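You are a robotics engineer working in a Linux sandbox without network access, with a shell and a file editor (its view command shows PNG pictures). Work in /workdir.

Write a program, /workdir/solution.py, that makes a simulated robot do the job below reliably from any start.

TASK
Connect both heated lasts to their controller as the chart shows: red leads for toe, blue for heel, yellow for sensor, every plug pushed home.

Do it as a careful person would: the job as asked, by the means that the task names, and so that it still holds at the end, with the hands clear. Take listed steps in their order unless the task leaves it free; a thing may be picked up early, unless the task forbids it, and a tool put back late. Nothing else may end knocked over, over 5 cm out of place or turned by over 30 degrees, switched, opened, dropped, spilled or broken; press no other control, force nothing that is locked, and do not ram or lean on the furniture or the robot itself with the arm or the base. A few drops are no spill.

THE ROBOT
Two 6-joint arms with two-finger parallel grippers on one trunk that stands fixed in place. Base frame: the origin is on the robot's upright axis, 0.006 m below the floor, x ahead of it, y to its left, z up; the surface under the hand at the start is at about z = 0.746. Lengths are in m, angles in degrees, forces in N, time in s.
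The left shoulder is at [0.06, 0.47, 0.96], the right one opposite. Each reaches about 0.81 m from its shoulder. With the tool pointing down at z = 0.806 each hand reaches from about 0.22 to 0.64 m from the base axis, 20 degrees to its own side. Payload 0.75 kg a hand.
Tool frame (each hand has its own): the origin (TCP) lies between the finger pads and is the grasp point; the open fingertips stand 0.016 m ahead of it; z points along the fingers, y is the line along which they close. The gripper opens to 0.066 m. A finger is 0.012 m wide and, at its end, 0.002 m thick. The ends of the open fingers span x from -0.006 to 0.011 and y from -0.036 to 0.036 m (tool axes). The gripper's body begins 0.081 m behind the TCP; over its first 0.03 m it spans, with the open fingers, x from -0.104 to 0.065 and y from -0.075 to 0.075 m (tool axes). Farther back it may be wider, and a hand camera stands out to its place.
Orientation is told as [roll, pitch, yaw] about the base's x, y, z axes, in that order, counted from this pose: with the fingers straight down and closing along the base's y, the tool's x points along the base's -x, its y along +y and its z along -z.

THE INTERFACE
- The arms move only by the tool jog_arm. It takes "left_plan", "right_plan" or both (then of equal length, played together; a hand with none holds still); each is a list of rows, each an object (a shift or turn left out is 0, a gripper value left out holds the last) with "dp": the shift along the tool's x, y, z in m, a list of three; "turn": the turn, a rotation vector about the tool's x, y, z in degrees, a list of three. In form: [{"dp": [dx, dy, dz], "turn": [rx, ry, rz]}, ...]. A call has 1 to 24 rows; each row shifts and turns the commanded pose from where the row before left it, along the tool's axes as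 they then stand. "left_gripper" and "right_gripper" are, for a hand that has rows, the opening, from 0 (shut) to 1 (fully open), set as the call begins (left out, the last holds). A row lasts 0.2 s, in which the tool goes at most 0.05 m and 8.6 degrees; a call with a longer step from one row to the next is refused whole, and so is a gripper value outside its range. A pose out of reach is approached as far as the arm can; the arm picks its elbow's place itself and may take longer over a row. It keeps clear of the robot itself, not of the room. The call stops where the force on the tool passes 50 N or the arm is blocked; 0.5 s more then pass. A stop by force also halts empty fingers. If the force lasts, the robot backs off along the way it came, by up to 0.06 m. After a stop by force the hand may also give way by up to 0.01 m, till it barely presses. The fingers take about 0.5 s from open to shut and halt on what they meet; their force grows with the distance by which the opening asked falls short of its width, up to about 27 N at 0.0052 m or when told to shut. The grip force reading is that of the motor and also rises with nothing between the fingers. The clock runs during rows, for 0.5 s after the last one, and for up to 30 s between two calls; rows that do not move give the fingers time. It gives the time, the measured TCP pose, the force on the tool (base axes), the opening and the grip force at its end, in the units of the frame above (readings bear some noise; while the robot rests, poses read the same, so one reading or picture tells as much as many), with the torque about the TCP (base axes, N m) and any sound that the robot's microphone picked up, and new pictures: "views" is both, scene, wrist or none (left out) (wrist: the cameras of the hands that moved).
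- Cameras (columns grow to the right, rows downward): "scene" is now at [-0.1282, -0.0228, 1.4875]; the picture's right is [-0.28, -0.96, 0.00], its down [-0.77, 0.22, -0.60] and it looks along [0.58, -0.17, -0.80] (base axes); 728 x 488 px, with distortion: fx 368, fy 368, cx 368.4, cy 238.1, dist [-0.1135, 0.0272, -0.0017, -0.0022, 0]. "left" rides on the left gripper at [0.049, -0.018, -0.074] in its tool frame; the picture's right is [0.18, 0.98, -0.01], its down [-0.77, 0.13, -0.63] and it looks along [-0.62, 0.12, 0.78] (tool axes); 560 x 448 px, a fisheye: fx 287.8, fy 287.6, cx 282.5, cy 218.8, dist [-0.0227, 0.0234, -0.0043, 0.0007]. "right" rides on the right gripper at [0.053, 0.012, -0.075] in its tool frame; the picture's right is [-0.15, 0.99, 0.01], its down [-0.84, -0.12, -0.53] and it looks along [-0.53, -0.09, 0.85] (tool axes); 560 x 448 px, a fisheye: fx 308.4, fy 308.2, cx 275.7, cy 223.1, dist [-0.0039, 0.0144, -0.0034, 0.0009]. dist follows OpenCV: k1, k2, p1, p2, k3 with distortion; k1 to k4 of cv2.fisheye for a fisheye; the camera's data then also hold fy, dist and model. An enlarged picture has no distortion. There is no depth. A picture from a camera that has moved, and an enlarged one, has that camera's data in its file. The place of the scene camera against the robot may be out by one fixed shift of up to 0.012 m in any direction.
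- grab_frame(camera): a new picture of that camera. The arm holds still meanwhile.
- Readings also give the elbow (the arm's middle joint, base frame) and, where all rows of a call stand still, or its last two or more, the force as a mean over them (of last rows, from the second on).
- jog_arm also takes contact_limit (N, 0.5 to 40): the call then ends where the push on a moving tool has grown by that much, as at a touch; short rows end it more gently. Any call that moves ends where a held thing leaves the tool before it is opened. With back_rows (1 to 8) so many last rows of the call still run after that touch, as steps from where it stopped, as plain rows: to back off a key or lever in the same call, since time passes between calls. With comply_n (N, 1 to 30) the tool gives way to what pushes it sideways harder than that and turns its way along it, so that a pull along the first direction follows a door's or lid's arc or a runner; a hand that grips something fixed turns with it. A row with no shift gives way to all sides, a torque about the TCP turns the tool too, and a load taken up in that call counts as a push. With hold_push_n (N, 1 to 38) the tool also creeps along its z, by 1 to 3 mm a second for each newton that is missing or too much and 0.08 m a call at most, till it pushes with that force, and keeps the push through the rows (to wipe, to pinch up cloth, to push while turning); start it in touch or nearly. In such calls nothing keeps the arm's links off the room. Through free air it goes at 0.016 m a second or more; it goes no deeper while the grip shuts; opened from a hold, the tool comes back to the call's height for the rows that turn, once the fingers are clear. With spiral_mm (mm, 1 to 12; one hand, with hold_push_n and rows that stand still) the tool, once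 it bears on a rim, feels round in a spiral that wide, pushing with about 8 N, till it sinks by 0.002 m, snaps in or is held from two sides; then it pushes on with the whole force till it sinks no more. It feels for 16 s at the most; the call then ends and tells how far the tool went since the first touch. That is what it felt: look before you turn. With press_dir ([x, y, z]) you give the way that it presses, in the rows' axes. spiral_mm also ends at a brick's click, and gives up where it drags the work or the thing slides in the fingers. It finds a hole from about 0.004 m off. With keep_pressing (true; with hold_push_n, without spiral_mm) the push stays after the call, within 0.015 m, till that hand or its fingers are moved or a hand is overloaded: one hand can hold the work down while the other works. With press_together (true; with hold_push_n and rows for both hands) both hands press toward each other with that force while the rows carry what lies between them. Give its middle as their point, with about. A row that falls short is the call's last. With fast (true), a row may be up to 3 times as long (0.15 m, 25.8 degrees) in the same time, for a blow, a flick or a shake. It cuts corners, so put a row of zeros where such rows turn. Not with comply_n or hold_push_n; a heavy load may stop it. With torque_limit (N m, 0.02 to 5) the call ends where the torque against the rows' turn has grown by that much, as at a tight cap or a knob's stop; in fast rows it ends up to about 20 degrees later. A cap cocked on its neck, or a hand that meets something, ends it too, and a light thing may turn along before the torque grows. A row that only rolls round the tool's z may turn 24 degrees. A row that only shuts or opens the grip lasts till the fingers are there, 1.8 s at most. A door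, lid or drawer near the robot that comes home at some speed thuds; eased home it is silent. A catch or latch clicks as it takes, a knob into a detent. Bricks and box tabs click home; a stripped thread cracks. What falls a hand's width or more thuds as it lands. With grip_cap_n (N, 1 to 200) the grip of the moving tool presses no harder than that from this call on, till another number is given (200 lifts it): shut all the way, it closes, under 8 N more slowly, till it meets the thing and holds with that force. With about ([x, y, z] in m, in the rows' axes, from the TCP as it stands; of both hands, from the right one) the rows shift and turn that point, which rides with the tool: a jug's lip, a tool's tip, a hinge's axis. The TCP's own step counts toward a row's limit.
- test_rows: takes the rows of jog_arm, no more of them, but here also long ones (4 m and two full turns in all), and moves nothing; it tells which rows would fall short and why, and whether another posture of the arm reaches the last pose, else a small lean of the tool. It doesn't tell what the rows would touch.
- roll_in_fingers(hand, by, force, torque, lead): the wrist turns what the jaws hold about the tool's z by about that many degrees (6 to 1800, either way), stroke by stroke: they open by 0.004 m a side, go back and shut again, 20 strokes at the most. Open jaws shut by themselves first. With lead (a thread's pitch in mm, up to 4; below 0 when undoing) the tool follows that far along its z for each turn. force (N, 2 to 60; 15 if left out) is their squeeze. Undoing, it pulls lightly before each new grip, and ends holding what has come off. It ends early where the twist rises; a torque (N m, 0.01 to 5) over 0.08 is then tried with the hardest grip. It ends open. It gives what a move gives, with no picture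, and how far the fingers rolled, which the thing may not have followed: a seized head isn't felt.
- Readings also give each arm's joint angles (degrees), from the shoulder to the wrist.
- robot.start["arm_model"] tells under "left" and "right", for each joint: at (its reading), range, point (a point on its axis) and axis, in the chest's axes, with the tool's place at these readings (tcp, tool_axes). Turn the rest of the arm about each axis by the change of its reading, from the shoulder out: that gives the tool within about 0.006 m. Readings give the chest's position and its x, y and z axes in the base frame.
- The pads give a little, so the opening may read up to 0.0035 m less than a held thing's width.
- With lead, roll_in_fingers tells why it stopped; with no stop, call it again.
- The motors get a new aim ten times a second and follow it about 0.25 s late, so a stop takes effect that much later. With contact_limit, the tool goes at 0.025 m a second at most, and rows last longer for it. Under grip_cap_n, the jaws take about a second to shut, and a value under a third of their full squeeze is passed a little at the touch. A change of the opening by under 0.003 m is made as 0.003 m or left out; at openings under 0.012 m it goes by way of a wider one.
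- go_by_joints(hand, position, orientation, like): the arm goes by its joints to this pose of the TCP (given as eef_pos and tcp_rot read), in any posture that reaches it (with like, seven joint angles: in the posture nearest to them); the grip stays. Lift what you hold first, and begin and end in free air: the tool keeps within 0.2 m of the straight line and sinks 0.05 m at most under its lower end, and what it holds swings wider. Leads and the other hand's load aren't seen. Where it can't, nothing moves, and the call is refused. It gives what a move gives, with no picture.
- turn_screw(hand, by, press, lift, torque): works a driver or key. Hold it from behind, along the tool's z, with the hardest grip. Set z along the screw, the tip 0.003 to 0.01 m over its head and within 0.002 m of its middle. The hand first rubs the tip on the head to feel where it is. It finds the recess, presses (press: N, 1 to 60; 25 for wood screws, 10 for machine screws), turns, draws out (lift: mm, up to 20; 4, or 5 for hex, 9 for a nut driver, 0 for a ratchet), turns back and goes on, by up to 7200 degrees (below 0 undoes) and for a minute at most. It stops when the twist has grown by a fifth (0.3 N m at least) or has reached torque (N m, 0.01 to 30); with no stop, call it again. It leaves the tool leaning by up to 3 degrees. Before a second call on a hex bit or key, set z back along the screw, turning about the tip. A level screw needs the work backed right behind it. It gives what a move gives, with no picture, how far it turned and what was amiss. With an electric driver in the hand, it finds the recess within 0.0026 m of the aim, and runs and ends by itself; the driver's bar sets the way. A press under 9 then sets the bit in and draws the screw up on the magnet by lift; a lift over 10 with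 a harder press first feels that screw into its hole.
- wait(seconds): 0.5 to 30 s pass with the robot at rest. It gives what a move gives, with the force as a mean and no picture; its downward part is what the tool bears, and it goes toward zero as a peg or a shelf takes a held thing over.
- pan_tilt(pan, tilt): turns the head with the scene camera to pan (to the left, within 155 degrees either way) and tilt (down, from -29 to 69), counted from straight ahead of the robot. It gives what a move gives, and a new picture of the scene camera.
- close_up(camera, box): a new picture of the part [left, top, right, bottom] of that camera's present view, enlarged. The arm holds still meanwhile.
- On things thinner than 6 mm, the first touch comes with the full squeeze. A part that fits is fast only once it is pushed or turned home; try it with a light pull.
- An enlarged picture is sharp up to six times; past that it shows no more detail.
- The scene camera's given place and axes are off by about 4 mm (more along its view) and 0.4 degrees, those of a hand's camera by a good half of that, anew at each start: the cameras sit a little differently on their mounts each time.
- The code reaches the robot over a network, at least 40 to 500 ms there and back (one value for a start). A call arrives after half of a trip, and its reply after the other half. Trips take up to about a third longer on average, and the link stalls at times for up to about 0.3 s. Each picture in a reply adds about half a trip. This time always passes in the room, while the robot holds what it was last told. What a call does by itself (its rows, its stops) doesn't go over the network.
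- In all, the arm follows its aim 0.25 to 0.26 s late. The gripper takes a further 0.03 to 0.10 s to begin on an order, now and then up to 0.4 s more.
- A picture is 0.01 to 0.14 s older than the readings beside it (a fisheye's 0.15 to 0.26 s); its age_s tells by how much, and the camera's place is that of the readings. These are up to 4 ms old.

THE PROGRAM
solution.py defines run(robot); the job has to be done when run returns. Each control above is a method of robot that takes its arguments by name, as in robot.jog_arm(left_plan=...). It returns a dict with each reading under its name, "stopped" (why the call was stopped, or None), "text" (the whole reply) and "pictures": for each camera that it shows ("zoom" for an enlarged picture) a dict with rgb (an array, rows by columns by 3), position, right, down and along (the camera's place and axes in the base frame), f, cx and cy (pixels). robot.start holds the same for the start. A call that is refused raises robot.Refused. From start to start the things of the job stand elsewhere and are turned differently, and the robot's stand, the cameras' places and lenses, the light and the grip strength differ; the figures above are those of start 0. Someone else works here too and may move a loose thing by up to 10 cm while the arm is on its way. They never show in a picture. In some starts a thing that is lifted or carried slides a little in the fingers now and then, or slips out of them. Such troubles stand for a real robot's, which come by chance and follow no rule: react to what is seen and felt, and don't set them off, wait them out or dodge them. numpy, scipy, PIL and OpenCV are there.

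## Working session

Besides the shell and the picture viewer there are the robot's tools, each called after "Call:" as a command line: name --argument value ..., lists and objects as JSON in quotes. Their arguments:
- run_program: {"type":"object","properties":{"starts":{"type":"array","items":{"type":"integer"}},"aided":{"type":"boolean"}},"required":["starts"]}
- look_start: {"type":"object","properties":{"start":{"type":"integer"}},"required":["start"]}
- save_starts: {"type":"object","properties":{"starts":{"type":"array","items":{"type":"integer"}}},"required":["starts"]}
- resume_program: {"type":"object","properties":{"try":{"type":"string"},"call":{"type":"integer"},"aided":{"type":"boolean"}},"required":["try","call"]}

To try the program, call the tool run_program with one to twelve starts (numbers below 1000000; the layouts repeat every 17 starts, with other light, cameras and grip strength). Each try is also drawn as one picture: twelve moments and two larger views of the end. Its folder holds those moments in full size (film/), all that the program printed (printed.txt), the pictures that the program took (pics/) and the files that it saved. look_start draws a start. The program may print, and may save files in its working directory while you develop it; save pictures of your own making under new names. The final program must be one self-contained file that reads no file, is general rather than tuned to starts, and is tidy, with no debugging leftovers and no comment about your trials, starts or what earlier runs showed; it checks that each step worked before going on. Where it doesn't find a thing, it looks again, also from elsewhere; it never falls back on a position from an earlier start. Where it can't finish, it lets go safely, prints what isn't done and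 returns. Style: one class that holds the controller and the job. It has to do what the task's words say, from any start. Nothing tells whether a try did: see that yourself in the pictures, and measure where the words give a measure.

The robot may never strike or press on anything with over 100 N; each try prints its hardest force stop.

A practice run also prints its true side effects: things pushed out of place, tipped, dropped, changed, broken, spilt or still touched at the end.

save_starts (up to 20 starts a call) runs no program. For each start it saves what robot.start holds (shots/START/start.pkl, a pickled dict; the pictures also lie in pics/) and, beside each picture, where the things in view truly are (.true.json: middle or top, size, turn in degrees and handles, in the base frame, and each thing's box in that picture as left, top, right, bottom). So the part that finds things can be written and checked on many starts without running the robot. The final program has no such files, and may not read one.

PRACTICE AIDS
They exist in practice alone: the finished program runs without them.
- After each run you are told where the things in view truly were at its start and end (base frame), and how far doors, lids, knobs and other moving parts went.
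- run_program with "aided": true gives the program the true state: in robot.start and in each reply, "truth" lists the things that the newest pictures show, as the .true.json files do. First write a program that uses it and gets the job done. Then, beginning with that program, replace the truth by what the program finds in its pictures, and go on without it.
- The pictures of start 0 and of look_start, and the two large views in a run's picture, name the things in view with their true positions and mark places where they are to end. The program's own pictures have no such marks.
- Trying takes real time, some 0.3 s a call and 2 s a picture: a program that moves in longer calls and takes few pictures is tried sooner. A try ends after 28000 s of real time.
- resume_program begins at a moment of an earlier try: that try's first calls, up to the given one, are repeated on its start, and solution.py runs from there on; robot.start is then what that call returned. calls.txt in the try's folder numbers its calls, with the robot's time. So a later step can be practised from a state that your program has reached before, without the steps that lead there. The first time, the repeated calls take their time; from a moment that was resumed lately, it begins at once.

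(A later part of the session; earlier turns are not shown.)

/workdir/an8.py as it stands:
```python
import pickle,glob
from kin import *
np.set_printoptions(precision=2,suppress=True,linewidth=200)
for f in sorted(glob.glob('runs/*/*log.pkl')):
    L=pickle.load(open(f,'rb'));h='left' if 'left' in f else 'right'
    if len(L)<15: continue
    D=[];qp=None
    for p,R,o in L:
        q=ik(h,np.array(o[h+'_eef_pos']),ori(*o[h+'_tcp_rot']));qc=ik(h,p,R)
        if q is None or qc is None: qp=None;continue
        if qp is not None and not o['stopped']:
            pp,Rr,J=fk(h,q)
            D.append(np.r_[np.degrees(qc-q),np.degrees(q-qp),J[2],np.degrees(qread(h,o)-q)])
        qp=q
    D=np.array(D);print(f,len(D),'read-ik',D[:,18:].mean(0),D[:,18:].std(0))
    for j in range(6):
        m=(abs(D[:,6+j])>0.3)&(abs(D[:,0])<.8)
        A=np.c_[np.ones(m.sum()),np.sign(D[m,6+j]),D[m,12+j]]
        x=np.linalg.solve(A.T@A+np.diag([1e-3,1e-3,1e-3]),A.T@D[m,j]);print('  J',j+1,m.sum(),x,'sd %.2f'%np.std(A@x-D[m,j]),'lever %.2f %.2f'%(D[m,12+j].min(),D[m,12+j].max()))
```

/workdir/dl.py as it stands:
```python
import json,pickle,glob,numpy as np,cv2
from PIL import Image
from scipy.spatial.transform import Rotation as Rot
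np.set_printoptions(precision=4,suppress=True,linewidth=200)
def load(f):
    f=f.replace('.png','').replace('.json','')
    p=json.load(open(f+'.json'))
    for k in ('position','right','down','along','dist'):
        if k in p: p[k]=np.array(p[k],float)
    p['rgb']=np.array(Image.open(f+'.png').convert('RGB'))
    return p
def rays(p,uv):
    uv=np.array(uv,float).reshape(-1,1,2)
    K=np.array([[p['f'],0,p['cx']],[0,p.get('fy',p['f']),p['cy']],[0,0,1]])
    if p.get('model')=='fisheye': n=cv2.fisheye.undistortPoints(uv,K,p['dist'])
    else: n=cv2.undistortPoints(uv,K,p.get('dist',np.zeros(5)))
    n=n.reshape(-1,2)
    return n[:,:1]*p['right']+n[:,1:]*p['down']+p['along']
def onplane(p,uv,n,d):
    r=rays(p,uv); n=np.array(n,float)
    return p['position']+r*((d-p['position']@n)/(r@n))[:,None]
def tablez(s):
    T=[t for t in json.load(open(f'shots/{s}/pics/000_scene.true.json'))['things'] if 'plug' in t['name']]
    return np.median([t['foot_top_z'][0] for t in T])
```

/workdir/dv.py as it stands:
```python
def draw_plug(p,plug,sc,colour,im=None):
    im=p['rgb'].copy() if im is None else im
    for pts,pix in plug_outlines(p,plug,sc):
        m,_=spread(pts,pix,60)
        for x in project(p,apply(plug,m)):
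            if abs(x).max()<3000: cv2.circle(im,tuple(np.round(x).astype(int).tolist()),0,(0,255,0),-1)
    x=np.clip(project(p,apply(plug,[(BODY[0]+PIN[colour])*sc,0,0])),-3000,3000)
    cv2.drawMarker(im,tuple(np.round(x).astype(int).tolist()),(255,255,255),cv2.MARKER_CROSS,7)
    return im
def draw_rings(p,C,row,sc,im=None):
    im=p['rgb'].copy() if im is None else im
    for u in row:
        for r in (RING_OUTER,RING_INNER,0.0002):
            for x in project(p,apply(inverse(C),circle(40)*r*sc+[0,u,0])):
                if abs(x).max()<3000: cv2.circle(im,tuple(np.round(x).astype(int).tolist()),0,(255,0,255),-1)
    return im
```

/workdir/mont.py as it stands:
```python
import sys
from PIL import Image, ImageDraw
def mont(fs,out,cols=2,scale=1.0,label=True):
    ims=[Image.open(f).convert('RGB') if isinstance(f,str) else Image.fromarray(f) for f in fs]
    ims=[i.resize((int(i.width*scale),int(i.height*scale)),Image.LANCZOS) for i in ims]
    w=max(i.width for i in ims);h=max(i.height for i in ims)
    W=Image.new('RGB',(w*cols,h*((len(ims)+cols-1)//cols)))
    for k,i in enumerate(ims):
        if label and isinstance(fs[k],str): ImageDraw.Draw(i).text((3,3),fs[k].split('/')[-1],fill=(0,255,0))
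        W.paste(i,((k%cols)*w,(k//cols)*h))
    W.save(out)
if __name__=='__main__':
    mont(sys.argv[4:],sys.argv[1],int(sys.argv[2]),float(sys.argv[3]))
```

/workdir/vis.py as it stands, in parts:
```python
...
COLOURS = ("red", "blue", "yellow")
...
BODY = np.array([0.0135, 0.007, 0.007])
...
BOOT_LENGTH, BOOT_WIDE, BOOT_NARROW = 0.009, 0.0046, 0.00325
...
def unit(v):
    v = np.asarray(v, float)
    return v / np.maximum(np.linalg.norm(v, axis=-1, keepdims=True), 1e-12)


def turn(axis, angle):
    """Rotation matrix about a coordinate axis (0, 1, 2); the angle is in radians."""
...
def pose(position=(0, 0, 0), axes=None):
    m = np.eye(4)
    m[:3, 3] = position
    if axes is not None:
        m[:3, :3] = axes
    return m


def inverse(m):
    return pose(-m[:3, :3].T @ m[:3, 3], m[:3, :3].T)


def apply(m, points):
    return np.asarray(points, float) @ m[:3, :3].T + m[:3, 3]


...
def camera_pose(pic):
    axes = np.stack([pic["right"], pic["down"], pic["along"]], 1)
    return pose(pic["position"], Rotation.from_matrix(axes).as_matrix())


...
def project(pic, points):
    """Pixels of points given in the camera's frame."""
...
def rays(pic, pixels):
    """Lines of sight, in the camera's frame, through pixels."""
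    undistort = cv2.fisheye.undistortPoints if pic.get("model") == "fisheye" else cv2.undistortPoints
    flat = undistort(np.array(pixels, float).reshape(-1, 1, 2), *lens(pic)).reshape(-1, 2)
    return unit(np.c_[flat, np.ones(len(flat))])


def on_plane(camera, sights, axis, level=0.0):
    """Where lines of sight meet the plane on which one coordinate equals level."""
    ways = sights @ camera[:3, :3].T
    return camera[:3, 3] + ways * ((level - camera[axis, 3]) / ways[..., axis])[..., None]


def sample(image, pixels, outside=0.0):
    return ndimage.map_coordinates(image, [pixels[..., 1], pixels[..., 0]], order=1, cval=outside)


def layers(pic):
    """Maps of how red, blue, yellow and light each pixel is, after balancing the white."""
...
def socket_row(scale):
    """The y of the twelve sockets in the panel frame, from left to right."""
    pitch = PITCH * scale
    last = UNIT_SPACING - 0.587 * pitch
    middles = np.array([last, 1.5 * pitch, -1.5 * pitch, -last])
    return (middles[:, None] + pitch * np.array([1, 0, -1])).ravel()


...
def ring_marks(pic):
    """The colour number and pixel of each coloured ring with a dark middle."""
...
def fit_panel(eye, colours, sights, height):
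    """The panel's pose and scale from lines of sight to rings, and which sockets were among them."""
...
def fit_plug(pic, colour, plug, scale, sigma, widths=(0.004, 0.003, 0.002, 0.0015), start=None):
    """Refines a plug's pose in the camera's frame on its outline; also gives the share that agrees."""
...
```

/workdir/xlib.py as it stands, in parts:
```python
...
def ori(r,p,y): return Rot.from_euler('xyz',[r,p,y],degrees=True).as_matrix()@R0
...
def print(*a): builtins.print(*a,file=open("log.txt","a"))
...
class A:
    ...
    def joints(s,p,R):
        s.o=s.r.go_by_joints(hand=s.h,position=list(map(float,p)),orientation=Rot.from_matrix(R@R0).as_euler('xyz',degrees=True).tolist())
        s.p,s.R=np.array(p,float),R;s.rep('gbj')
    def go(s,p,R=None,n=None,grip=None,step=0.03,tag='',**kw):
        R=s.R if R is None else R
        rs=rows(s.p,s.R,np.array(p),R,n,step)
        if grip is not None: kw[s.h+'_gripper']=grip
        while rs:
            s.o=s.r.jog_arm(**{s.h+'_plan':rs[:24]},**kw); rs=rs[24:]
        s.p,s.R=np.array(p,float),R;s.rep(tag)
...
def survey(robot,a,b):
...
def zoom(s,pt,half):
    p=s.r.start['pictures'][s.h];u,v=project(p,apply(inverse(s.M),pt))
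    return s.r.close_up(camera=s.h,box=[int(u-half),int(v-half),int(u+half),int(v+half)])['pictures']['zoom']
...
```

```bash
cd /workdir && sed -i 's/    D=np.array(D);print/    if len(D)<10: continue\n    D=np.array(D);print/' an8.py && python an8.py 2>&1 | tail -60
```

```text
runs/006_start12/leftlog.pkl 80 read-ik [ 0.01  0.02 -0.04 -0.11  0.05  0.16] [0.03 0.04 0.06 0.09 0.06 0.1 ]
  J 1 34 [-0.11  0.17  0.  ] sd 0.15 lever -0.00 -0.00
  J 2 28 [-0.64  0.78  1.16] sd 0.14 lever -0.64 -0.61
  J 3 40 [-1.61  0.48 -2.94] sd 0.22 lever -0.38 -0.34
  J 4 54 [ 0.53 -0.04 -5.68] sd 0.31 lever 0.03 0.04
  J 5 52 [ 0.67 -0.01  8.76] sd 0.23 lever -0.10 -0.07
  J 6 50 [-0.32 -0.04  0.  ] sd 0.36 lever -0.00 0.00
runs/006_start25/leftlog.pkl 156 read-ik [ 0.01  0.01 -0.02 -0.13 -0.01  0.18] [0.04 0.04 0.05 0.12 0.06 0.12]
  J 1 66 [-0.08  0.24  0.  ] sd 0.09 lever -0.00 -0.00
  J 2 66 [1.22 0.69 4.53] sd 0.12 lever -0.53 -0.32
  J 3 82 [-0.79  0.45 -1.18] sd 0.17 lever -0.33 -0.21
  J 4 128 [ 0.37 -0.07 -1.66] sd 0.44 lever 0.02 0.10
  J 5 87 [0.03 0.03 3.92] sd 0.18 lever -0.03 0.06
  J 6 131 [-0.26 -0.04  0.  ] sd 0.52 lever -0.00 0.00
runs/006_start9/leftlog.pkl 80 read-ik [ 0.01  0.01 -0.03 -0.11  0.    0.15] [0.03 0.03 0.05 0.1  0.06 0.1 ]
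  J 1 24 [-0.    0.26  0.  ] sd 0.11 lever -0.00 -0.00
  J 2 28 [-2.78  0.84 -2.57] sd 0.12 lever -0.59 -0.57
  J 3 39 [0.79 0.43 3.89] sd 0.22 lever -0.36 -0.31
  J 4 63 [ 0.16  0.03 -0.82] sd 0.32 lever 0.05 0.06
  J 5 40 [0.01 0.05 2.67] sd 0.20 lever -0.06 -0.04
  J 6 61 [ 0.03  0.01 -0.  ] sd 0.33 lever -0.00 0.00
runs/008_start25/leftlog.pkl 22 read-ik [ 0.02  0.01 -0.03 -0.13  0.01  0.18] [0.03 0.04 0.07 0.11 0.05 0.13]
  J 1 9 [0.03 0.33 0.  ] sd 0.16 lever -0.00 -0.00
  J 2 10 [0.65 0.8  3.39] sd 0.08 lever -0.56 -0.54
  J 3 11 [-0.55  0.43 -0.05] sd 0.12 lever -0.33 -0.30
  J 4 14 [ 0.85 -0.11 -7.54] sd 0.44 lever 0.02 0.08
  J 5 12 [0.07 0.08 5.02] sd 0.25 lever -0.09 0.00
  J 6 12 [-0.45  0.19 -0.  ] sd 0.57 lever -0.00 0.00
runs/009_start25/leftlog.pkl 23 read-ik [ 0.02  0.   -0.01 -0.09  0.    0.13] [0.03 0.04 0.06 0.1  0.07 0.11]
  J 1 8 [0.05 0.26 0.  ] sd 0.10 lever -0.00 -0.00
  J 2 12 [1.16 0.79 4.43] sd 0.09 lever -0.57 -0.54
  J 3 14 [-1.61  0.42 -3.55] sd 0.17 lever -0.33 -0.29
  J 4 12 [0.2  0.23 4.39] sd 0.54 lever 0.02 0.08
  J 5 13 [-0.01  0.2   4.32] sd 0.16 lever -0.08 0.00
  J 6 13 [-0.21  0.38  0.  ] sd 0.60 lever -0.00 0.00
runs/011_start25/leftlog.pkl 17 read-ik [ 0.01  0.   -0.02 -0.14  0.01  0.18] [0.03 0.03 0.05 0.14 0.07 0.13]
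  J 1 7 [0.05 0.21 0.  ] sd 0.08 lever -0.00 -0.00
  J 2 10 [-1.62  0.6  -0.97] sd 0.17 lever -0.57 -0.54
  J 3 10 [-1.12  0.49 -1.97] sd 0.18 lever -0.33 -0.29
  J 4 12 [ 0.39  0.12 -3.66] sd 0.46 lever 0.02 0.07
  J 5 6 [-0.01  0.26  3.92] sd 0.13 lever -0.08 0.00
  J 6 12 [-0.08  0.29  0.  ] sd 0.55 lever -0.00 0.00
```

```bash
cd /workdir
cat > exp2.py <<'EOF'
def run(robot):
    a=A(robot,'left');b=A(robot,'right')
    P,sc=survey(robot,a,b);row=socket_row(sc)
    eye=np.array(robot.grab_frame(camera='scene')['pictures']['scene']['position'])
    ps=robot.grab_frame(camera='scene')['pictures']['scene']
    p=np.array([0.36,0.02,1.05]);v=unit(p+[0,.08,0]-eye);z=unit(np.array([0,-1.,0])+v*v[1])
    for k,(x,g) in enumerate(((-v,0.45),(np.cross(v,z),0.45))):
        R=np.c_[x,np.cross(z,x),z];a.joints(p,R);a.go(a.p,grip=g,n=3)
        u,w=project(ps,apply(inverse(camera_pose(ps)),p-z*0.09))
        robot.close_up(camera='scene',box=[int(u-100),int(w-75),int(u+100),int(w+75)])
    a.joints([0.3,0.5,1.06],ori(0,0,0))
    # side view of the units
    S=apply(P,[0.0,-0.5,0.1]);b.joints(S,P[:3,:3]@ori(0,-50,90))
    robot.grab_frame(camera='right')
    S=apply(P,[0.02,-0.29,0.25]);b.joints(S,P[:3,:3]@ori(0,30,0))
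    robot.grab_frame(camera='right')
    b.joints([0.3,-0.5,1.06],ori(0,0,0))
    for y in (0.0,0.25,0.47):
      for o in ((0,-20,-90),(0,-20,90),(0,0,0),(0,-20,0)):
        R=ori(*o)
        try: a.joints([0.32,y,0.9],R)
        except robot.Refused as e: print(y,o,e);continue
        plan=[dict(dp=(R.T@[0,0,-0.15]).tolist())]+[dict(dp=(R.T@[-0.01,0,0]).tolist())]*22
        print(y,o,robot.test_rows(left_plan=plan)['text'][:400])
EOF
cat vis.py dv.py xlib.py exp2.py > solution.py
```

```text
(no output)
```

Call:
run_program --starts '[25]' --aided true

```text
start 25: the program crashed; ended at 19 s after 17 calls; force stops 0; side effects: none; picture: runs/012_start25/film.png
truly, at the start (base frame, m): red lead middle [0.289, 0.281, 0.736]; red plug middle [0.292, 0.452, 0.74], turned -110.0 degrees; red plug middle [0.291, 0.111, 0.74], turned -79.0 degrees; blue lead middle [0.348, 0.193, 0.738]; blue plug middle [0.357, 0.354, 0.74], turned -127.0 degrees; blue plug middle [0.433, 0.048, 0.74], turned 94.0 degrees; yellow lead middle [0.349, 0.268, 0.736]; yellow plug middle [0.398, 0.438, 0.74], turned -37.0 degrees; yellow plug middle [0.33, 0.093, 0.74], turned -105.0 degrees; red lead middle [0.308, -0.179, 0.736]; red plug middle [0.255, -0.034, 0.74], turned -11.0 degrees; red plug middle [0.253, -0.326, 0.74], turned -169.0 degrees; blue lead middle [0.438, -0.223, 0.736]; blue plug middle [0.427, -0.05, 0.74], turned -70.0 degrees; blue plug middle [0.46, -0.398, 0.74], turned -165.0 degrees; yellow lead middle [0.38, -0.281, 0.736]
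truly, at the end (base frame, m): red lead middle [0.289, 0.281, 0.736]; red plug middle [0.292, 0.452, 0.74], turned -110.0 degrees; red plug middle [0.291, 0.111, 0.74], turned -79.0 degrees; blue lead middle [0.348, 0.193, 0.738]; blue plug middle [0.357, 0.354, 0.74], turned -127.0 degrees; blue plug middle [0.433, 0.048, 0.74], turned 94.0 degrees; yellow lead middle [0.349, 0.268, 0.736]; yellow plug middle [0.398, 0.438, 0.74], turned -37.0 degrees; yellow plug middle [0.33, 0.093, 0.74], turned -105.0 degrees; red lead middle [0.308, -0.179, 0.736]; red plug middle [0.255, -0.034, 0.74], turned -11.0 degrees; red plug middle [0.253, -0.326, 0.74], turned -169.0 degrees; blue lead middle [0.438, -0.223, 0.736]; blue plug middle [0.427, -0.05, 0.74], turned -70.0 degrees; blue plug middle [0.46, -0.398, 0.74], turned -165.0 degrees; yellow lead middle [0.38, -0.281, 0.736]
Traceback (most recent call last):
  File "solution.py", line 518, in run
    S=apply(P,[0.02,-0.29,0.25]);b.joints(S,P[:3,:3]@ori(0,30,0))
                                 ~~~~~~~~^^^^^^^^^^^^^^^^^^^^^^^^
  File "solution.py", line 443, in joints
    s.o=s.r.go_by_joints(hand=s.h,position=list(map(float,p)),orientation=Rot.from_matrix(R@R0).as_euler('xyz',degrees=True).tolist())
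        ~~~~~~~~~~~~~~~~^^^^^^^^^^^^^^^^^^^^^^^^^^^^^^^^^^^^^^^^^^^^^^^^^^^^^^^^^^^^^^^^^^^^^^^^^^^^^^^^^^^^^^^^^^^^^^^^^^^^^^^^^^^^^^
Refused: it found no way there; nothing moved
```

```bash
cd /workdir && grep -v gbj runs/012_start25/log.txt | cut -c1-250; ls runs/012_start25/pics/*.png; python mont.py v/m.png 2 1 $(ls runs/012_start25/pics/*.png | tail -4)
```

```text
3  [ 358.6   22.9 1038.3] [-79.9, 42.4, 13.6] lag [-0.14 -0.39 -1.02 -0.17  0.03 -0.25] [-6.3, 6.1, 0.3] 0.0299 0.1  []
5  [ 358.7   22.6 1038. ] [-79.0, -46.3, -1.3] lag [-0.14 -0.49 -0.92 -0.57  0.13  0.45] [-4.6, 3.9, 0.8] 0.0299 0.1  []
runs/012_start25/pics/000_left.png
runs/012_start25/pics/000_right.png
runs/012_start25/pics/000_scene.png
runs/012_start25/pics/003_scene.png
runs/012_start25/pics/004_zoom.png
runs/012_start25/pics/005_zoom.png
runs/012_start25/pics/006_scene.png
runs/012_start25/pics/007_scene.png
runs/012_start25/pics/010_zoom.png
runs/012_start25/pics/014_zoom.png
runs/012_start25/pics/018_right.png
```

View /workdir/v/m.png

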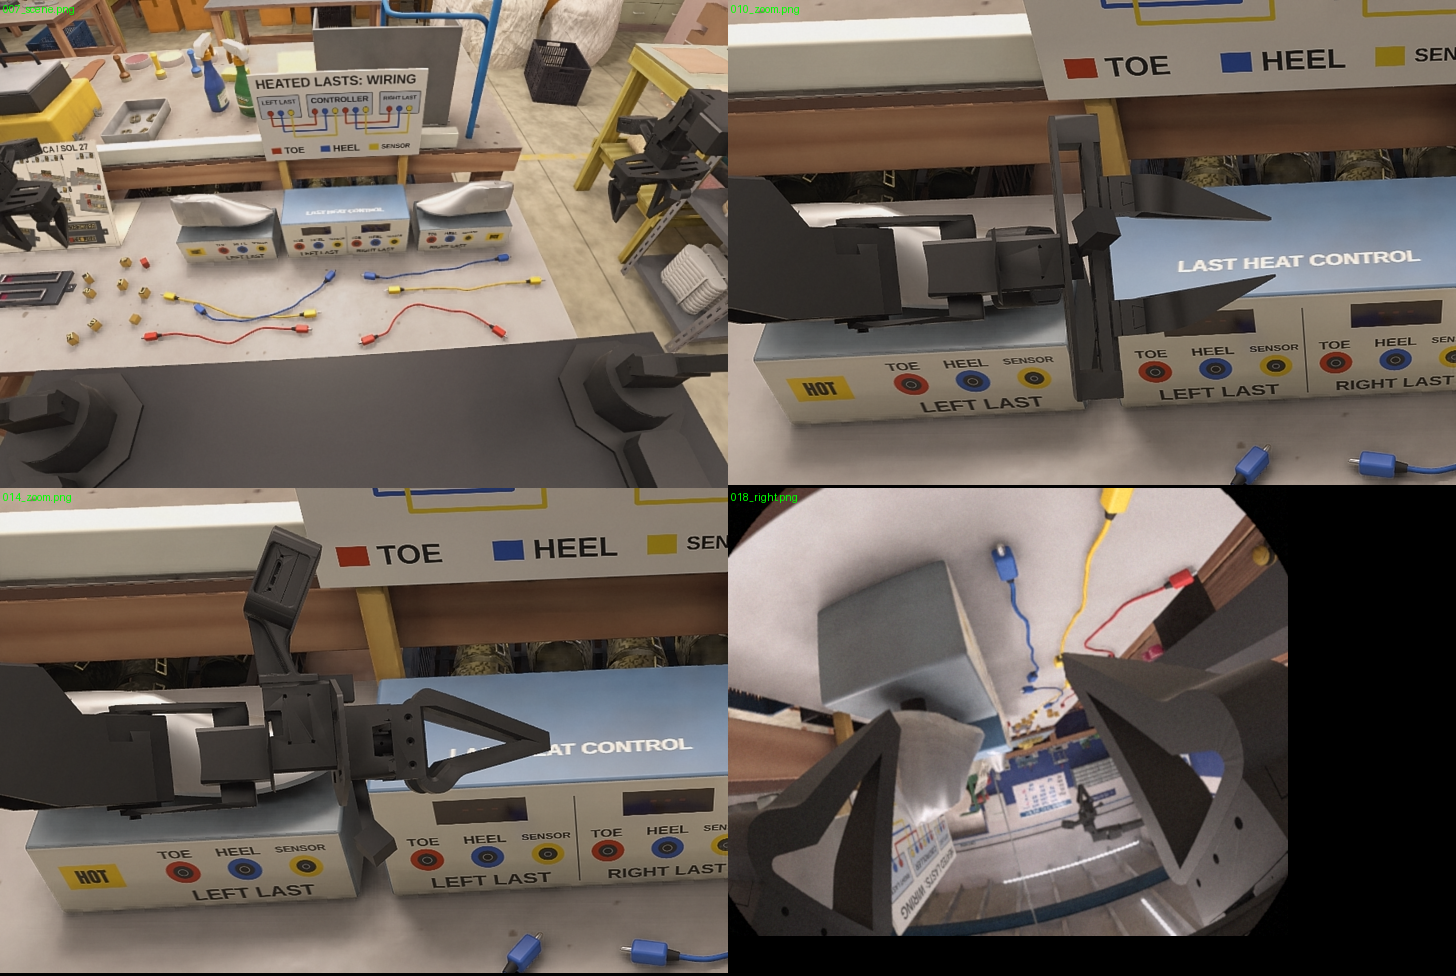

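```bash
cd /workdir
python - <<'EOF'
import pickle
from vis import *
from dl import load
P,sc=pickle.load(open('runs/012_start25/panel.pkl','rb'))
p=load('runs/012_start25/pics/007_scene');C=inverse(P)@camera_pose(p)
np.set_printoptions(precision=3,suppress=True)
print('last top',on_plane(C,rays(p,[[500,181],[185,195],[420,200],[513,190]]),0,0.05))
print('faces',on_plane(C,rays(p,[[418,225],[511,222],[506,245],[283,224],[409,218],[176,238]]),0,0.0))
print('ctrl back',on_plane(C,rays(p,[[282,190],[402,185]]),2,0.083))
print('chart',on_plane(C,rays(p,[[265,160],[425,153],[428,69]]),0,0.18))
C=camera_pose(p)
for z in (.82,.833):print('platform',on_plane(C,rays(p,[[150,366],[400,350],[640,333]]),2,z))
print('table',on_plane(C,rays(p,[[520,185],[575,335],[400,350]]),2,.733))
s=open('exp2.py').read()
open('exp2.py','w').write(s[:s.index('    eye=')]+s[s.index('    for y in (0.0'):])
EOF
cat vis.py dv.py xlib.py exp2.py > solution.py
```

```text
last top [[ 0.05  -0.372  0.141]
 [ 0.05   0.368  0.144]
 [ 0.05  -0.184  0.091]
 [ 0.05  -0.413  0.112]]
faces [[ 0.    -0.175  0.056]
 [ 0.    -0.409  0.051]
 [ 0.    -0.421 -0.036]
 [ 0.     0.146  0.082]
 [ 0.    -0.151  0.081]
 [ 0.     0.41   0.054]]
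ctrl back [[ 0.121  0.158  0.083]
 [ 0.118 -0.148  0.083]]
chart [[ 0.18   0.198  0.135]
 [ 0.18  -0.213  0.135]
 [ 0.18  -0.196  0.355]]
platform [[ 0.19   0.394  0.82 ]
 [ 0.195 -0.085  0.82 ]
 [ 0.191 -0.58   0.82 ]]
platform [[ 0.184  0.386  0.833]
 [ 0.189 -0.083  0.833]
 [ 0.185 -0.569  0.833]]
table [[ 0.759 -0.537  0.733]
 [ 0.241 -0.496  0.733]
 [ 0.236 -0.095  0.733]]
```

Call:
run_program --starts '[25]' --aided true

```text
start 25: the program ran to its end; ended at 31 s after 28 calls; force stops 0; side effects: none; picture: runs/013_start25/film.png
truly, at the start (base frame, m): red lead middle [0.289, 0.281, 0.736]; red plug middle [0.292, 0.452, 0.74], turned -110.0 degrees; red plug middle [0.291, 0.111, 0.74], turned -79.0 degrees; blue lead middle [0.348, 0.193, 0.738]; blue plug middle [0.357, 0.354, 0.74], turned -127.0 degrees; blue plug middle [0.433, 0.048, 0.74], turned 94.0 degrees; yellow lead middle [0.349, 0.268, 0.736]; yellow plug middle [0.398, 0.438, 0.74], turned -37.0 degrees; yellow plug middle [0.33, 0.093, 0.74], turned -105.0 degrees; red lead middle [0.308, -0.179, 0.736]; red plug middle [0.255, -0.034, 0.74], turned -11.0 degrees; red plug middle [0.253, -0.326, 0.74], turned -169.0 degrees; blue lead middle [0.438, -0.223, 0.736]; blue plug middle [0.427, -0.05, 0.74], turned -70.0 degrees; blue plug middle [0.46, -0.398, 0.74], turned -165.0 degrees; yellow lead middle [0.38, -0.281, 0.736]
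truly, at the end (base frame, m): red lead middle [0.289, 0.281, 0.736]; red plug middle [0.292, 0.452, 0.74], turned -110.0 degrees; red plug middle [0.291, 0.111, 0.74], turned -79.0 degrees; blue lead middle [0.348, 0.193, 0.738]; blue plug middle [0.357, 0.354, 0.74], turned -127.0 degrees; blue plug middle [0.433, 0.048, 0.74], turned 94.0 degrees; yellow lead middle [0.349, 0.268, 0.736]; yellow plug middle [0.398, 0.438, 0.74], turned -37.0 degrees; yellow plug middle [0.33, 0.093, 0.74], turned -105.0 degrees; red lead middle [0.308, -0.179, 0.736]; red plug middle [0.255, -0.034, 0.74], turned -11.0 degrees; red plug middle [0.253, -0.326, 0.74], turned -169.0 degrees; blue lead middle [0.438, -0.223, 0.736]; blue plug middle [0.427, -0.05, 0.74], turned -70.0 degrees; blue plug middle [0.46, -0.398, 0.74], turned -165.0 degrees; yellow lead middle [0.38, -0.281, 0.736]
```

```bash
cd /workdir && grep -v gbj runs/013_start25/log.txt | cut -c1-200 | grep -E '^0'
```

```text
0.0 (0, -20, -90) left hand would fall short: row 8, 9, 10, 11, 12, 13, 14, 15, 16, 17, 18, 19, 20, 21, 22, 23 (row 8: the arm would meet the robot's body; short by 0.004 m and 0.0 degrees; no clear p
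0.0 (0, -20, 90) it found no way there; nothing moved
0.0 (0, 0, 0) left hand would fall short: row 10, 11, 12, 13, 14, 15, 16, 17, 18, 19, 20, 21, 22, 23 (row 10: the arm would meet the robot's body; short by 0.013 m and 0.0 degrees; no clear posture re
0.0 (0, -20, 0) left hand would fall short: row 7, 8, 9, 10, 11, 12, 13, 14, 15, 16, 17, 18, 19, 20, 21, 22, 23 (row 7: the arm would meet the robot's body; short by 0.007 m and 0.0 degrees; no clear 
0.25 (0, -20, -90) left hand would fall short: row 8, 9, 10, 11, 12, 13, 14, 15, 16, 17, 18, 19, 20, 21, 22, 23 (row 8: the arm would meet the robot's body; short by 0.004 m and 0.0 degrees; no clear 
0.25 (0, -20, 90) left hand would fall short: row 8, 9, 10, 11, 12, 13, 14, 15, 16, 17, 18, 19, 20, 21, 22, 23 (row 8: the arm would meet the robot's body; short by 0.004 m and 0.0 degrees; no clear p
0.25 (0, 0, 0) left hand would fall short: row 10, 11, 12, 13, 14, 15, 16, 17, 18, 19, 20, 21, 22, 23 (row 10: the arm would meet the robot's body; short by 0.013 m and 0.0 degrees; no clear posture r
0.25 (0, -20, 0) left hand would fall short: row 7, 8, 9, 10, 11, 12, 13, 14, 15, 16, 17, 18, 19, 20, 21, 22, 23 (row 7: the arm would meet the robot's body; short by 0.007 m and 0.0 degrees; no clear
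0.47 (0, -20, -90) left hand would fall short: row 8, 9, 10, 11, 12, 13, 14, 15, 16, 17, 18, 19, 20, 21, 22, 23 (row 8: the arm would meet the robot's body; short by 0.004 m and 0.0 degrees; no clear 
0.47 (0, -20, 90) left hand would fall short: row 8, 9, 10, 11, 12, 13, 14, 15, 16, 17, 18, 19, 20, 21, 22, 23 (row 8: the arm would meet the robot's body; short by 0.004 m and 0.0 degrees; no clear p
0.47 (0, 0, 0) left hand would fall short: row 10, 11, 12, 13, 14, 15, 16, 17, 18, 19, 20, 21, 22, 23 (row 10: the arm would meet the robot's body; short by 0.013 m and 0.0 degrees; no clear posture r
0.47 (0, -20, 0) left hand would fall short: row 7, 8, 9, 10, 11, 12, 13, 14, 15, 16, 17, 18, 19, 20, 21, 22, 23 (row 7: the arm would meet the robot's body; short by 0.007 m and 0.0 degrees; no clear
```

```bash
cd /workdir
cat > lead.py <<'EOF'


# ---------------------------------------------------------------- leads on the bench

def top_view(pics, cameras, level, low, high):
    """Joins pictures taken from one place into a view from above of the plane z = level, 1 mm a pixel."""
    eye = cameras[0][:3, 3]
    view = {"position": eye, "right": [0, -1, 0], "down": [-1, 0, 0], "along": [0, 0, -1],
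            "f": (eye[2] - level) * 1000, "cx": (high[1] - eye[1]) * 1000, "cy": (high[0] - eye[0]) * 1000}
    rows, columns = (int((high[k] - low[k]) * 250) for k in (0, 1))
    v, u = np.mgrid[:rows, :columns] * 0.004 + 0.0015
    points = np.stack([high[0] - v, high[1] - u, np.full(u.shape, level)], -1)
    joined, total = {name: 0 for name in COLOURS + ("light",)}, 0
    for pic, camera in zip(pics, cameras):
        pixels = project(pic, apply(inverse(camera), points)).astype(np.float32)
        pixels = cv2.resize(np.clip(pixels, -5000, 5000), None, fx=4, fy=4)
        size = np.float32(pic["rgb"].shape[1::-1]) - 1
        weight = np.clip(np.minimum(pixels, size - pixels).min(-1), 0, 60) ** 2
        total = total + weight
        for name in joined:
            joined[name] = joined[name] + weight * cv2.remap(layers(pic)[name], pixels, None, cv2.INTER_LINEAR)
    view["layers"] = {name: layer / np.maximum(total, 1e-6) for name, layer in joined.items()}
    return view
EOF
cat > an9.py <<'EOF'
import pickle,glob,sys
exec(open('vis.py').read());exec(open('lead.py').read())
from dl import load,tablez
from mont import mont
ims=[]
for s in map(int,sys.argv[1:]):
    ps=[load(f) for f in sorted(glob.glob(f'runs/003_start{s}/pics/*zoom.png'))[-2:]]
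    V=top_view(ps,[camera_pose(p) for p in ps],tablez(s)+0.007,(0.19,-0.66),(0.66,0.62))
    L=V['layers']
    im=np.clip(L['light'],0,1)[...,None]*[70,70,70]+np.clip(L['red'],0,1)[...,None]*[350,0,0]+np.clip(L['blue'],0,1)[...,None]*[0,100,350]+np.clip(L['yellow'],0,1)[...,None]*[0,350,0]
    ims.append(np.clip(im,0,255).astype(np.uint8))
mont(ims,'v/m.png',1,1)
EOF
python an9.py 4 9 12
```

```text
(no output)
```

View /workdir/v/m.png

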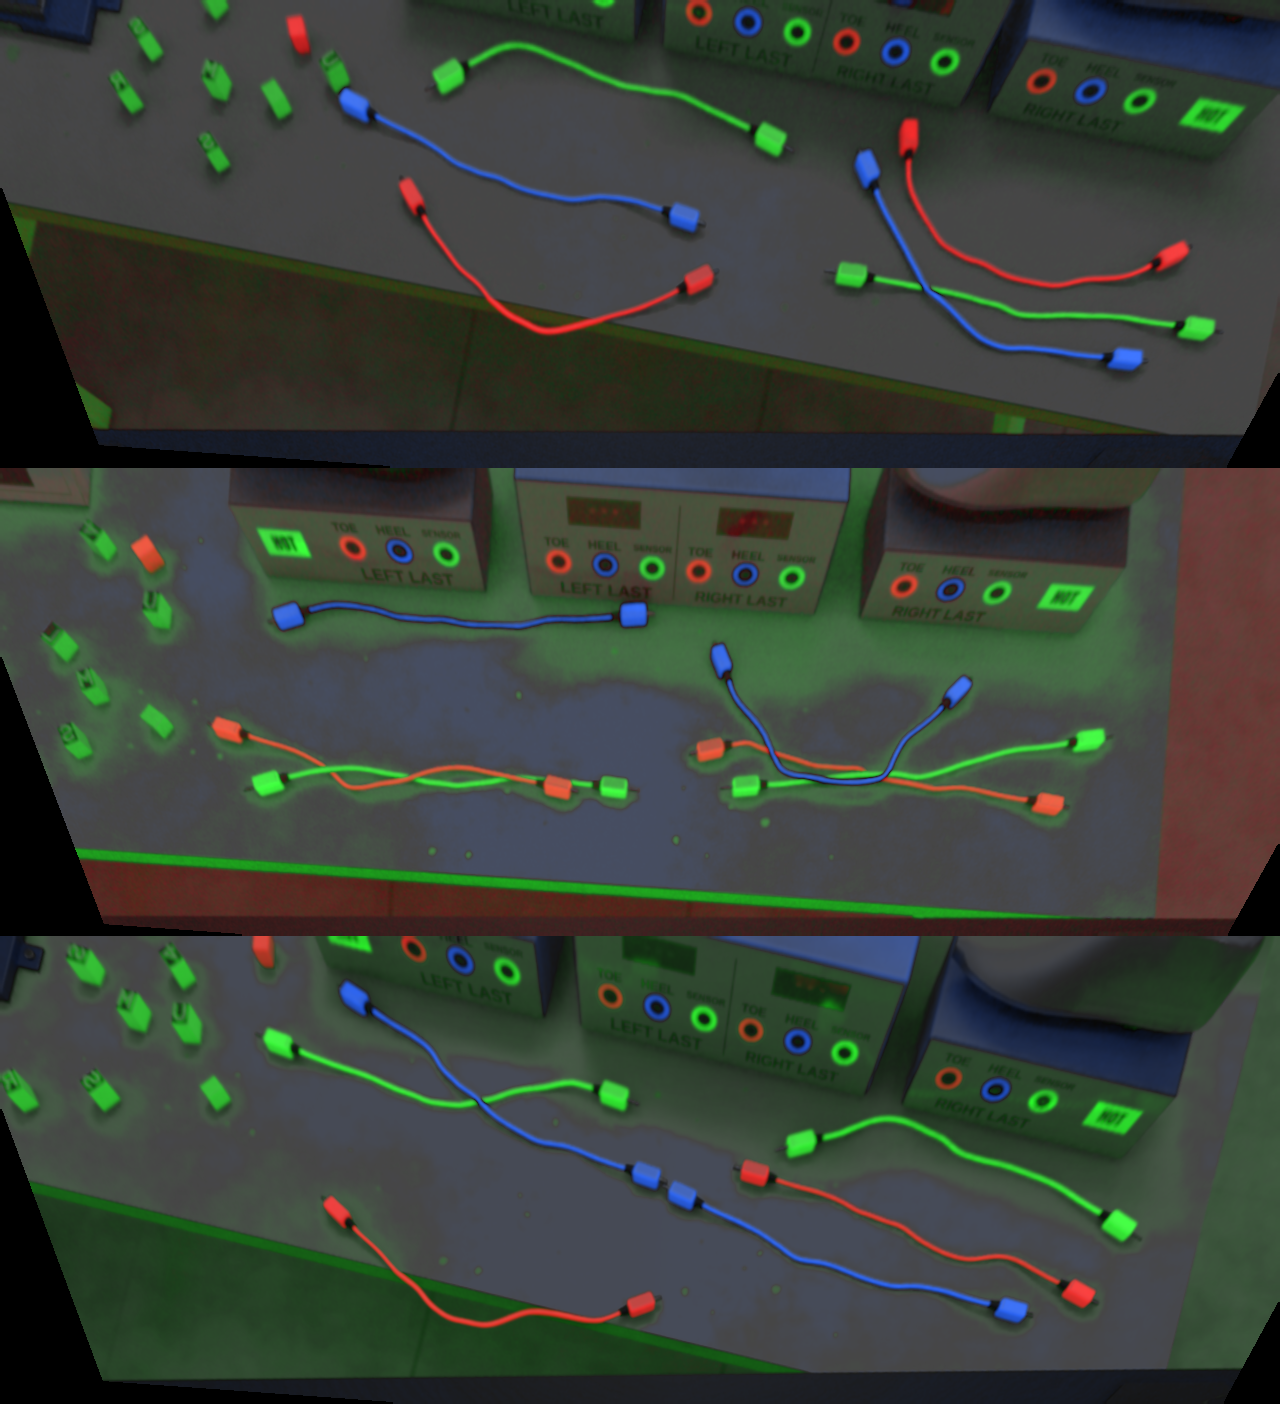

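```bash
cd /workdir
cat >> lead.py <<'EOF'


def cable_map(view, colour):
    """How much each pixel of a top view looks like a cable of that colour, from 0 to 1."""
    tint = np.maximum(layers(view)[colour], 0)
    ridge = tint - cv2.GaussianBlur(tint, (0, 0), 4)
    return np.clip(ridge / 0.15, 0, 1) * np.clip((tint - 0.15) / 0.3, 0, 1)


def find_plugs(view, colour, level, scale, allowed):
    """Plugs that lie on the bench in a top view, as poses with a score, the likeliest first."""
    camera = camera_pose(view)
    tint = np.clip((layers(view)[colour] - 0.15) / 0.25, 0, 1)
    light = layers(view)["light"]
    dark = np.clip(1.5 - 2 * light / (cv2.morphologyEx(light, cv2.MORPH_CLOSE, np.ones((15, 15))) + 0.02), 0, 1)
    dark = cv2.GaussianBlur(dark * (1 - 0.7 * tint), (0, 0), 1)
    cable = cv2.dilate(cable_map(view, colour), np.ones((3, 3)))
    spots = np.argwhere(cv2.blur(tint, (10, 10))[::2, ::2] > 0.65)[:, ::-1] * 2
    if not len(spots):
        return []
    places = on_plane(camera, rays(view, spots), 2, level)
    keep = allowed(places)
    spots, places = spots[keep], places[keep]
    yaws = np.radians(np.arange(0, 360, 6))

    def mean(image, along, across):
        offsets = np.add.outer(along, 1j * np.array(across)).ravel() * scale * np.exp(1j * yaws)[:, None]
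        u = np.clip(spots[:, 0, None, None] - np.round(offsets.imag).astype(int), 0, image.shape[1] - 1)
        v = np.clip(spots[:, 1, None, None] - np.round(offsets.real).astype(int), 0, image.shape[0] - 1)
        return image[v, u].mean(2)

    body = mean(tint, [-11, -4, 4, 11], [-5, 0, 5]) - 0.5 * mean(tint, [-22, 22], [-9, 9])
    score = (np.maximum(body, 0) ** 2 * (0.2 + mean(dark, [-21, -19, -17], [-1.5, 1.5]))
             * (0.2 + mean(cable, np.arange(-43, -26, 4), [0])))
    found = []
    while len(score) and score.max() > 0.12 and len(found) < 10:
        k, n = np.unravel_index(np.argmax(score), score.shape)
        plug, share = fit_plug(view, colour, inverse(camera) @ pose(places[k], turn(2, yaws[n])), scale,
                               [0.003, 0.003, 0.0001, 0.01, 0.01, 0.1], (0.004, 0.003))
        found.append((camera @ plug, score[k, n] * share))
        score[np.linalg.norm(places - places[k], axis=1) < 0.011] = 0
        score[np.all(np.abs(apply(inverse(found[-1][0]), places)) < [0.022, 0.011, 1], axis=1)] = 0
    return sorted(found, key=lambda item: -item[1])


def cable_start(plug, scale):
    """Where the cable leaves a plug and the way it heads there, as complex numbers x + iy."""
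    return complex(*apply(plug, [-(BODY[0] + BOOT_LENGTH) * scale, 0, 0])[:2]), -complex(*unit(plug[:2, 0]))


def trace_cable(view, support, start, way):
    """Beam search along a cable; each step holds its places, headings, costs and parents."""
    origin = complex(view["position"][0] + view["cy"] / 1000, view["position"][1] + view["cx"] / 1000)
    bends = np.radians([0, -5, 5, -11, 11, -20, 20])
    places = start + 1j * way * np.arange(-4, 5) * 0.001
    steps = [(places, np.full(9, way), np.arange(-4, 5) ** 2 * 0.1, None)]
    for _ in range(int(1.2 * CABLE / TRACE_STEP)):
        places, ways, costs, _ = steps[-1]
        ways = (ways[:, None] * np.exp(1j * bends)).ravel()
        places = np.repeat(places, len(bends)) + TRACE_STEP * ways
        pixels = (origin - places) * 1000
        costs = (costs[:, None] + 5 * bends ** 2).ravel() + 1 - sample(support, np.c_[pixels.imag, pixels.real], 0.4)
        cells = (np.round(pixels.real / 2) * 2000 + np.round(pixels.imag / 2)) * 100 + np.round(np.angle(ways) * 7)
        order = np.argsort(costs)
        best = order[np.sort(np.unique(cells[order], return_index=True)[1])[:700]]
        steps.append((places[best], ways[best], costs[best], best // len(bends)))
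    return steps


def cable_course(steps, end=None):
    """The cheapest traced course, to a given cable end if there is one, and its cost per step."""
    def costs(n):
        places, ways, cost, _ = steps[n]
        if end is None:
            return cost
        return cost + np.abs(places - end[0]) / 0.002 + 3 * np.abs(ways + end[1]) ** 2

    whole = int(CABLE / TRACE_STEP)
    last = whole if end is None else min(range(int(0.8 * whole), len(steps)), key=lambda n: costs(n).min())
    k = np.argmin(costs(last))
    cost, course = costs(last)[k] / last, []
    for places, _, _, parents in steps[last:0:-1]:
        course.append(places[k])
        k = parents[k]
    return np.array(course[::-1]), cost
EOF
sed -i 's/^PIN = \(.*\)$/PIN = \1\nCABLE = 0.31\nTRACE_STEP = 0.004/' vis.py
cat > an9.py <<'EOF'
import pickle,glob,sys,time,itertools
exec(open('vis.py').read());exec(open('lead.py').read())
from dl import load,tablez
from mont import mont
np.set_printoptions(precision=2,suppress=True,linewidth=200)
ims=[];ALL={}
for s in map(int,sys.argv[1:]):
    ps=[load(f) for f in sorted(glob.glob(f'runs/003_start{s}/pics/*zoom.png'))[-2:]]
    cs=[];ss=[];t0=time.time()
    for p in ps:
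        C=camera_pose(p)
        for k,uv in ring_marks(p): cs.append(k);ss.append(C[:3,:3]@rays(p,uv)[0])
    P,sc,w=fit_panel(C[:3,3],np.array(cs),np.array(ss),0.782);lev=P[2,3]-0.033*sc
    V=top_view(ps,[camera_pose(p) for p in ps],lev,(0.19,-0.66),(0.66,0.62))
    L=V['layers']
    im=np.clip(L['light'],0,1)[...,None]*[70,70,70]+np.clip(L['red'],0,1)[...,None]*[350,0,0]+np.clip(L['blue'],0,1)[...,None]*[0,100,350]+np.clip(L['yellow'],0,1)[...,None]*[0,350,0]
    im=np.clip(im,0,255).astype(np.uint8);ALL[s]=(P,sc,[])
    for col in COLOURS:
        F=find_plugs(V,col,lev,sc,lambda x:apply(inverse(P),x)[:,0]<-0.004)
        sup=np.maximum(cable_map(V,col),0.5*(np.maximum.reduce([L[c] for c in COLOURS if c!=col])>0.3))
        E=[cable_start(f[0],sc) for f in F];T=[trace_cable(V,sup,*e) for e in E];pr=[]
        for i,j in itertools.permutations(range(len(F)),2):
            c,cost=cable_course(T[i],E[j])
            if cost<0.6 and i<j:
                pr.append((i,j,round(float(cost),2),len(c)*4));ALL[s][2].append((col,F[i][0],F[j][0],c))
        print(s,col,np.array([f[1] for f in F]),pr,np.array([cable_course(t)[1] for t in T[4:]]))
    ims.append(im)
print(time.time()-t0)
pickle.dump(ALL,open('lay.pkl','wb'))
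EOF
python an9.py 1 2 3 4 5 6 7 8 9 10 11 12
```

```text
1 red [0.53 0.53 0.49 0.42] [(0, 1, 0.05, 308), (2, 3, 0.06, 304)] []
1 blue [0.6  0.55 0.32 0.14] [(0, 2, 0.03, 304), (1, 3, 0.02, 308)] []
1 yellow [0.63 0.62 0.44 0.29] [(0, 2, 0.03, 304), (1, 3, 0.03, 308)] []
2 red [0.84 0.78 0.73 0.66] [(0, 1, 0.58, 372), (0, 2, 0.13, 304), (1, 3, 0.1, 304)] []
2 blue [0.67 0.65 0.62 0.52] [(0, 1, 0.1, 304), (2, 3, 0.08, 304)] []
2 yellow [0.69 0.65 0.44] [(1, 2, 0.06, 304)] []
3 red [0.74 0.51 0.45 0.23] [(0, 1, 0.15, 300), (2, 3, 0.13, 312)] []
3 blue [0.74 0.32 0.27 0.  ] [(1, 2, 0.03, 312), (1, 3, 0.2, 316)] []
3 yellow [0.72 0.7  0.33 0.3  0.03 0.   0.   0.   0.   0.  ] [(0, 2, 0.02, 300), (0, 7, 0.19, 308), (1, 3, 0.03, 300), (1, 5, 0.05, 300), (1, 6, 0.21, 308)] [0.33 0.04 0.82 0.8  0.67 0.46]
4 red [0.38 0.29 0.24 0.23 0.   0.   0.  ] [(0, 2, 0.03, 312), (0, 6, 0.47, 244), (1, 3, 0.04, 316)] [0.43 0.36 0.29]
4 blue [0.42 0.41 0.4  0.35] [(0, 3, 0.04, 308), (1, 2, 0.03, 308)] []
4 yellow [0.41 0.31 0.26 0.26] [(0, 2, 0.13, 308), (1, 3, 0.24, 300)] []
5 red [0.41 0.39 0.38 0.14 0.  ] [(0, 3, 0.1, 304), (0, 4, 0.27, 316), (1, 2, 0.04, 304)] [0.3]
5 blue [0.56 0.54 0.48 0.28] [(0, 3, 0.02, 308), (1, 2, 0.03, 300)] []
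5 yellow [0.32 0.31 0.29 0.18] [(0, 2, 0.23, 308), (1, 3, 0.15, 308)] []
6 red [0.89 0.68 0.46 0.24] [(0, 2, 0.04, 300), (0, 3, 0.59, 356), (1, 2, 0.55, 372), (1, 3, 0.03, 308)] []
6 blue [0.65 0.63 0.57 0.51] [(0, 3, 0.15, 304), (1, 2, 0.03, 304)] []
6 yellow [0.57 0.55 0.46 0.33] [(0, 3, 0.04, 304), (1, 2, 0.02, 308)] []
7 red [0.74 0.63 0.48] [(0, 2, 0.08, 304)] []
7 blue [0.94 0.54 0.53 0.34] [(0, 1, 0.03, 304), (2, 3, 0.06, 300)] []
7 yellow [0.84 0.81 0.73 0.61 0.  ] [(0, 1, 0.03, 300), (2, 3, 0.11, 304)] [0.69]
8 red [0.81 0.79 0.78 0.57] [(0, 1, 0.05, 296), (2, 3, 0.03, 304)] []
8 blue [0.63 0.53 0.42 0.32] [(0, 2, 0.03, 304), (1, 3, 0.03, 308)] []
8 yellow [0.77 0.48 0.45 0.19] [(0, 2, 0.17, 308), (1, 3, 0.04, 308)] []
9 red [0.58 0.57 0.56 0.32] [(0, 3, 0.15, 304), (1, 2, 0.1, 304)] []
9 blue [0.51 0.47 0.4  0.36] [(0, 1, 0.2, 304), (2, 3, 0.14, 304)] []
9 yellow [0.59 0.45 0.44 0.33 0.05] [(0, 1, 0.13, 304), (2, 3, 0.2, 308), (2, 4, 0.21, 304)] [0.2]
10 red [0.86 0.68 0.34 0.24] [(0, 1, 0.04, 304), (2, 3, 0.06, 308)] []
10 blue [0.5  0.46 0.34 0.32] [(0, 3, 0.17, 308), (1, 2, 0.04, 308)] []
10 yellow [0.6  0.53 0.45 0.32 0.   0.  ] [(0, 1, 0.03, 308), (2, 3, 0.03, 308), (2, 5, 0.05, 308), (3, 4, 0.05, 308), (4, 5, 0.06, 308)] [0.02 0.04]
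11 red [1.   0.89 0.83 0.61] [(0, 2, 0.03, 304), (1, 3, 0.03, 300)] []
11 blue [0.7  0.52 0.43 0.35] [(0, 1, 0.19, 308), (2, 3, 0.15, 304)] []
11 yellow [0.42 0.41 0.4  0.24] [(0, 1, 0.59, 372), (0, 3, 0.23, 304), (1, 2, 0.21, 304)] []
12 red [0.83 0.69 0.67 0.45] [(0, 1, 0.04, 304), (2, 3, 0.03, 308)] []
12 blue [0.79 0.51 0.5  0.43] [(0, 1, 0.03, 308), (0, 2, 0.36, 372), (2, 3, 0.03, 304)] []
12 yellow [0.73 0.43 0.35 0.32 0.   0.  ] [(0, 1, 0.05, 300), (1, 4, 0.21, 312), (2, 3, 0.06, 304)] [0.75 0.61]
1.003335952758789
```

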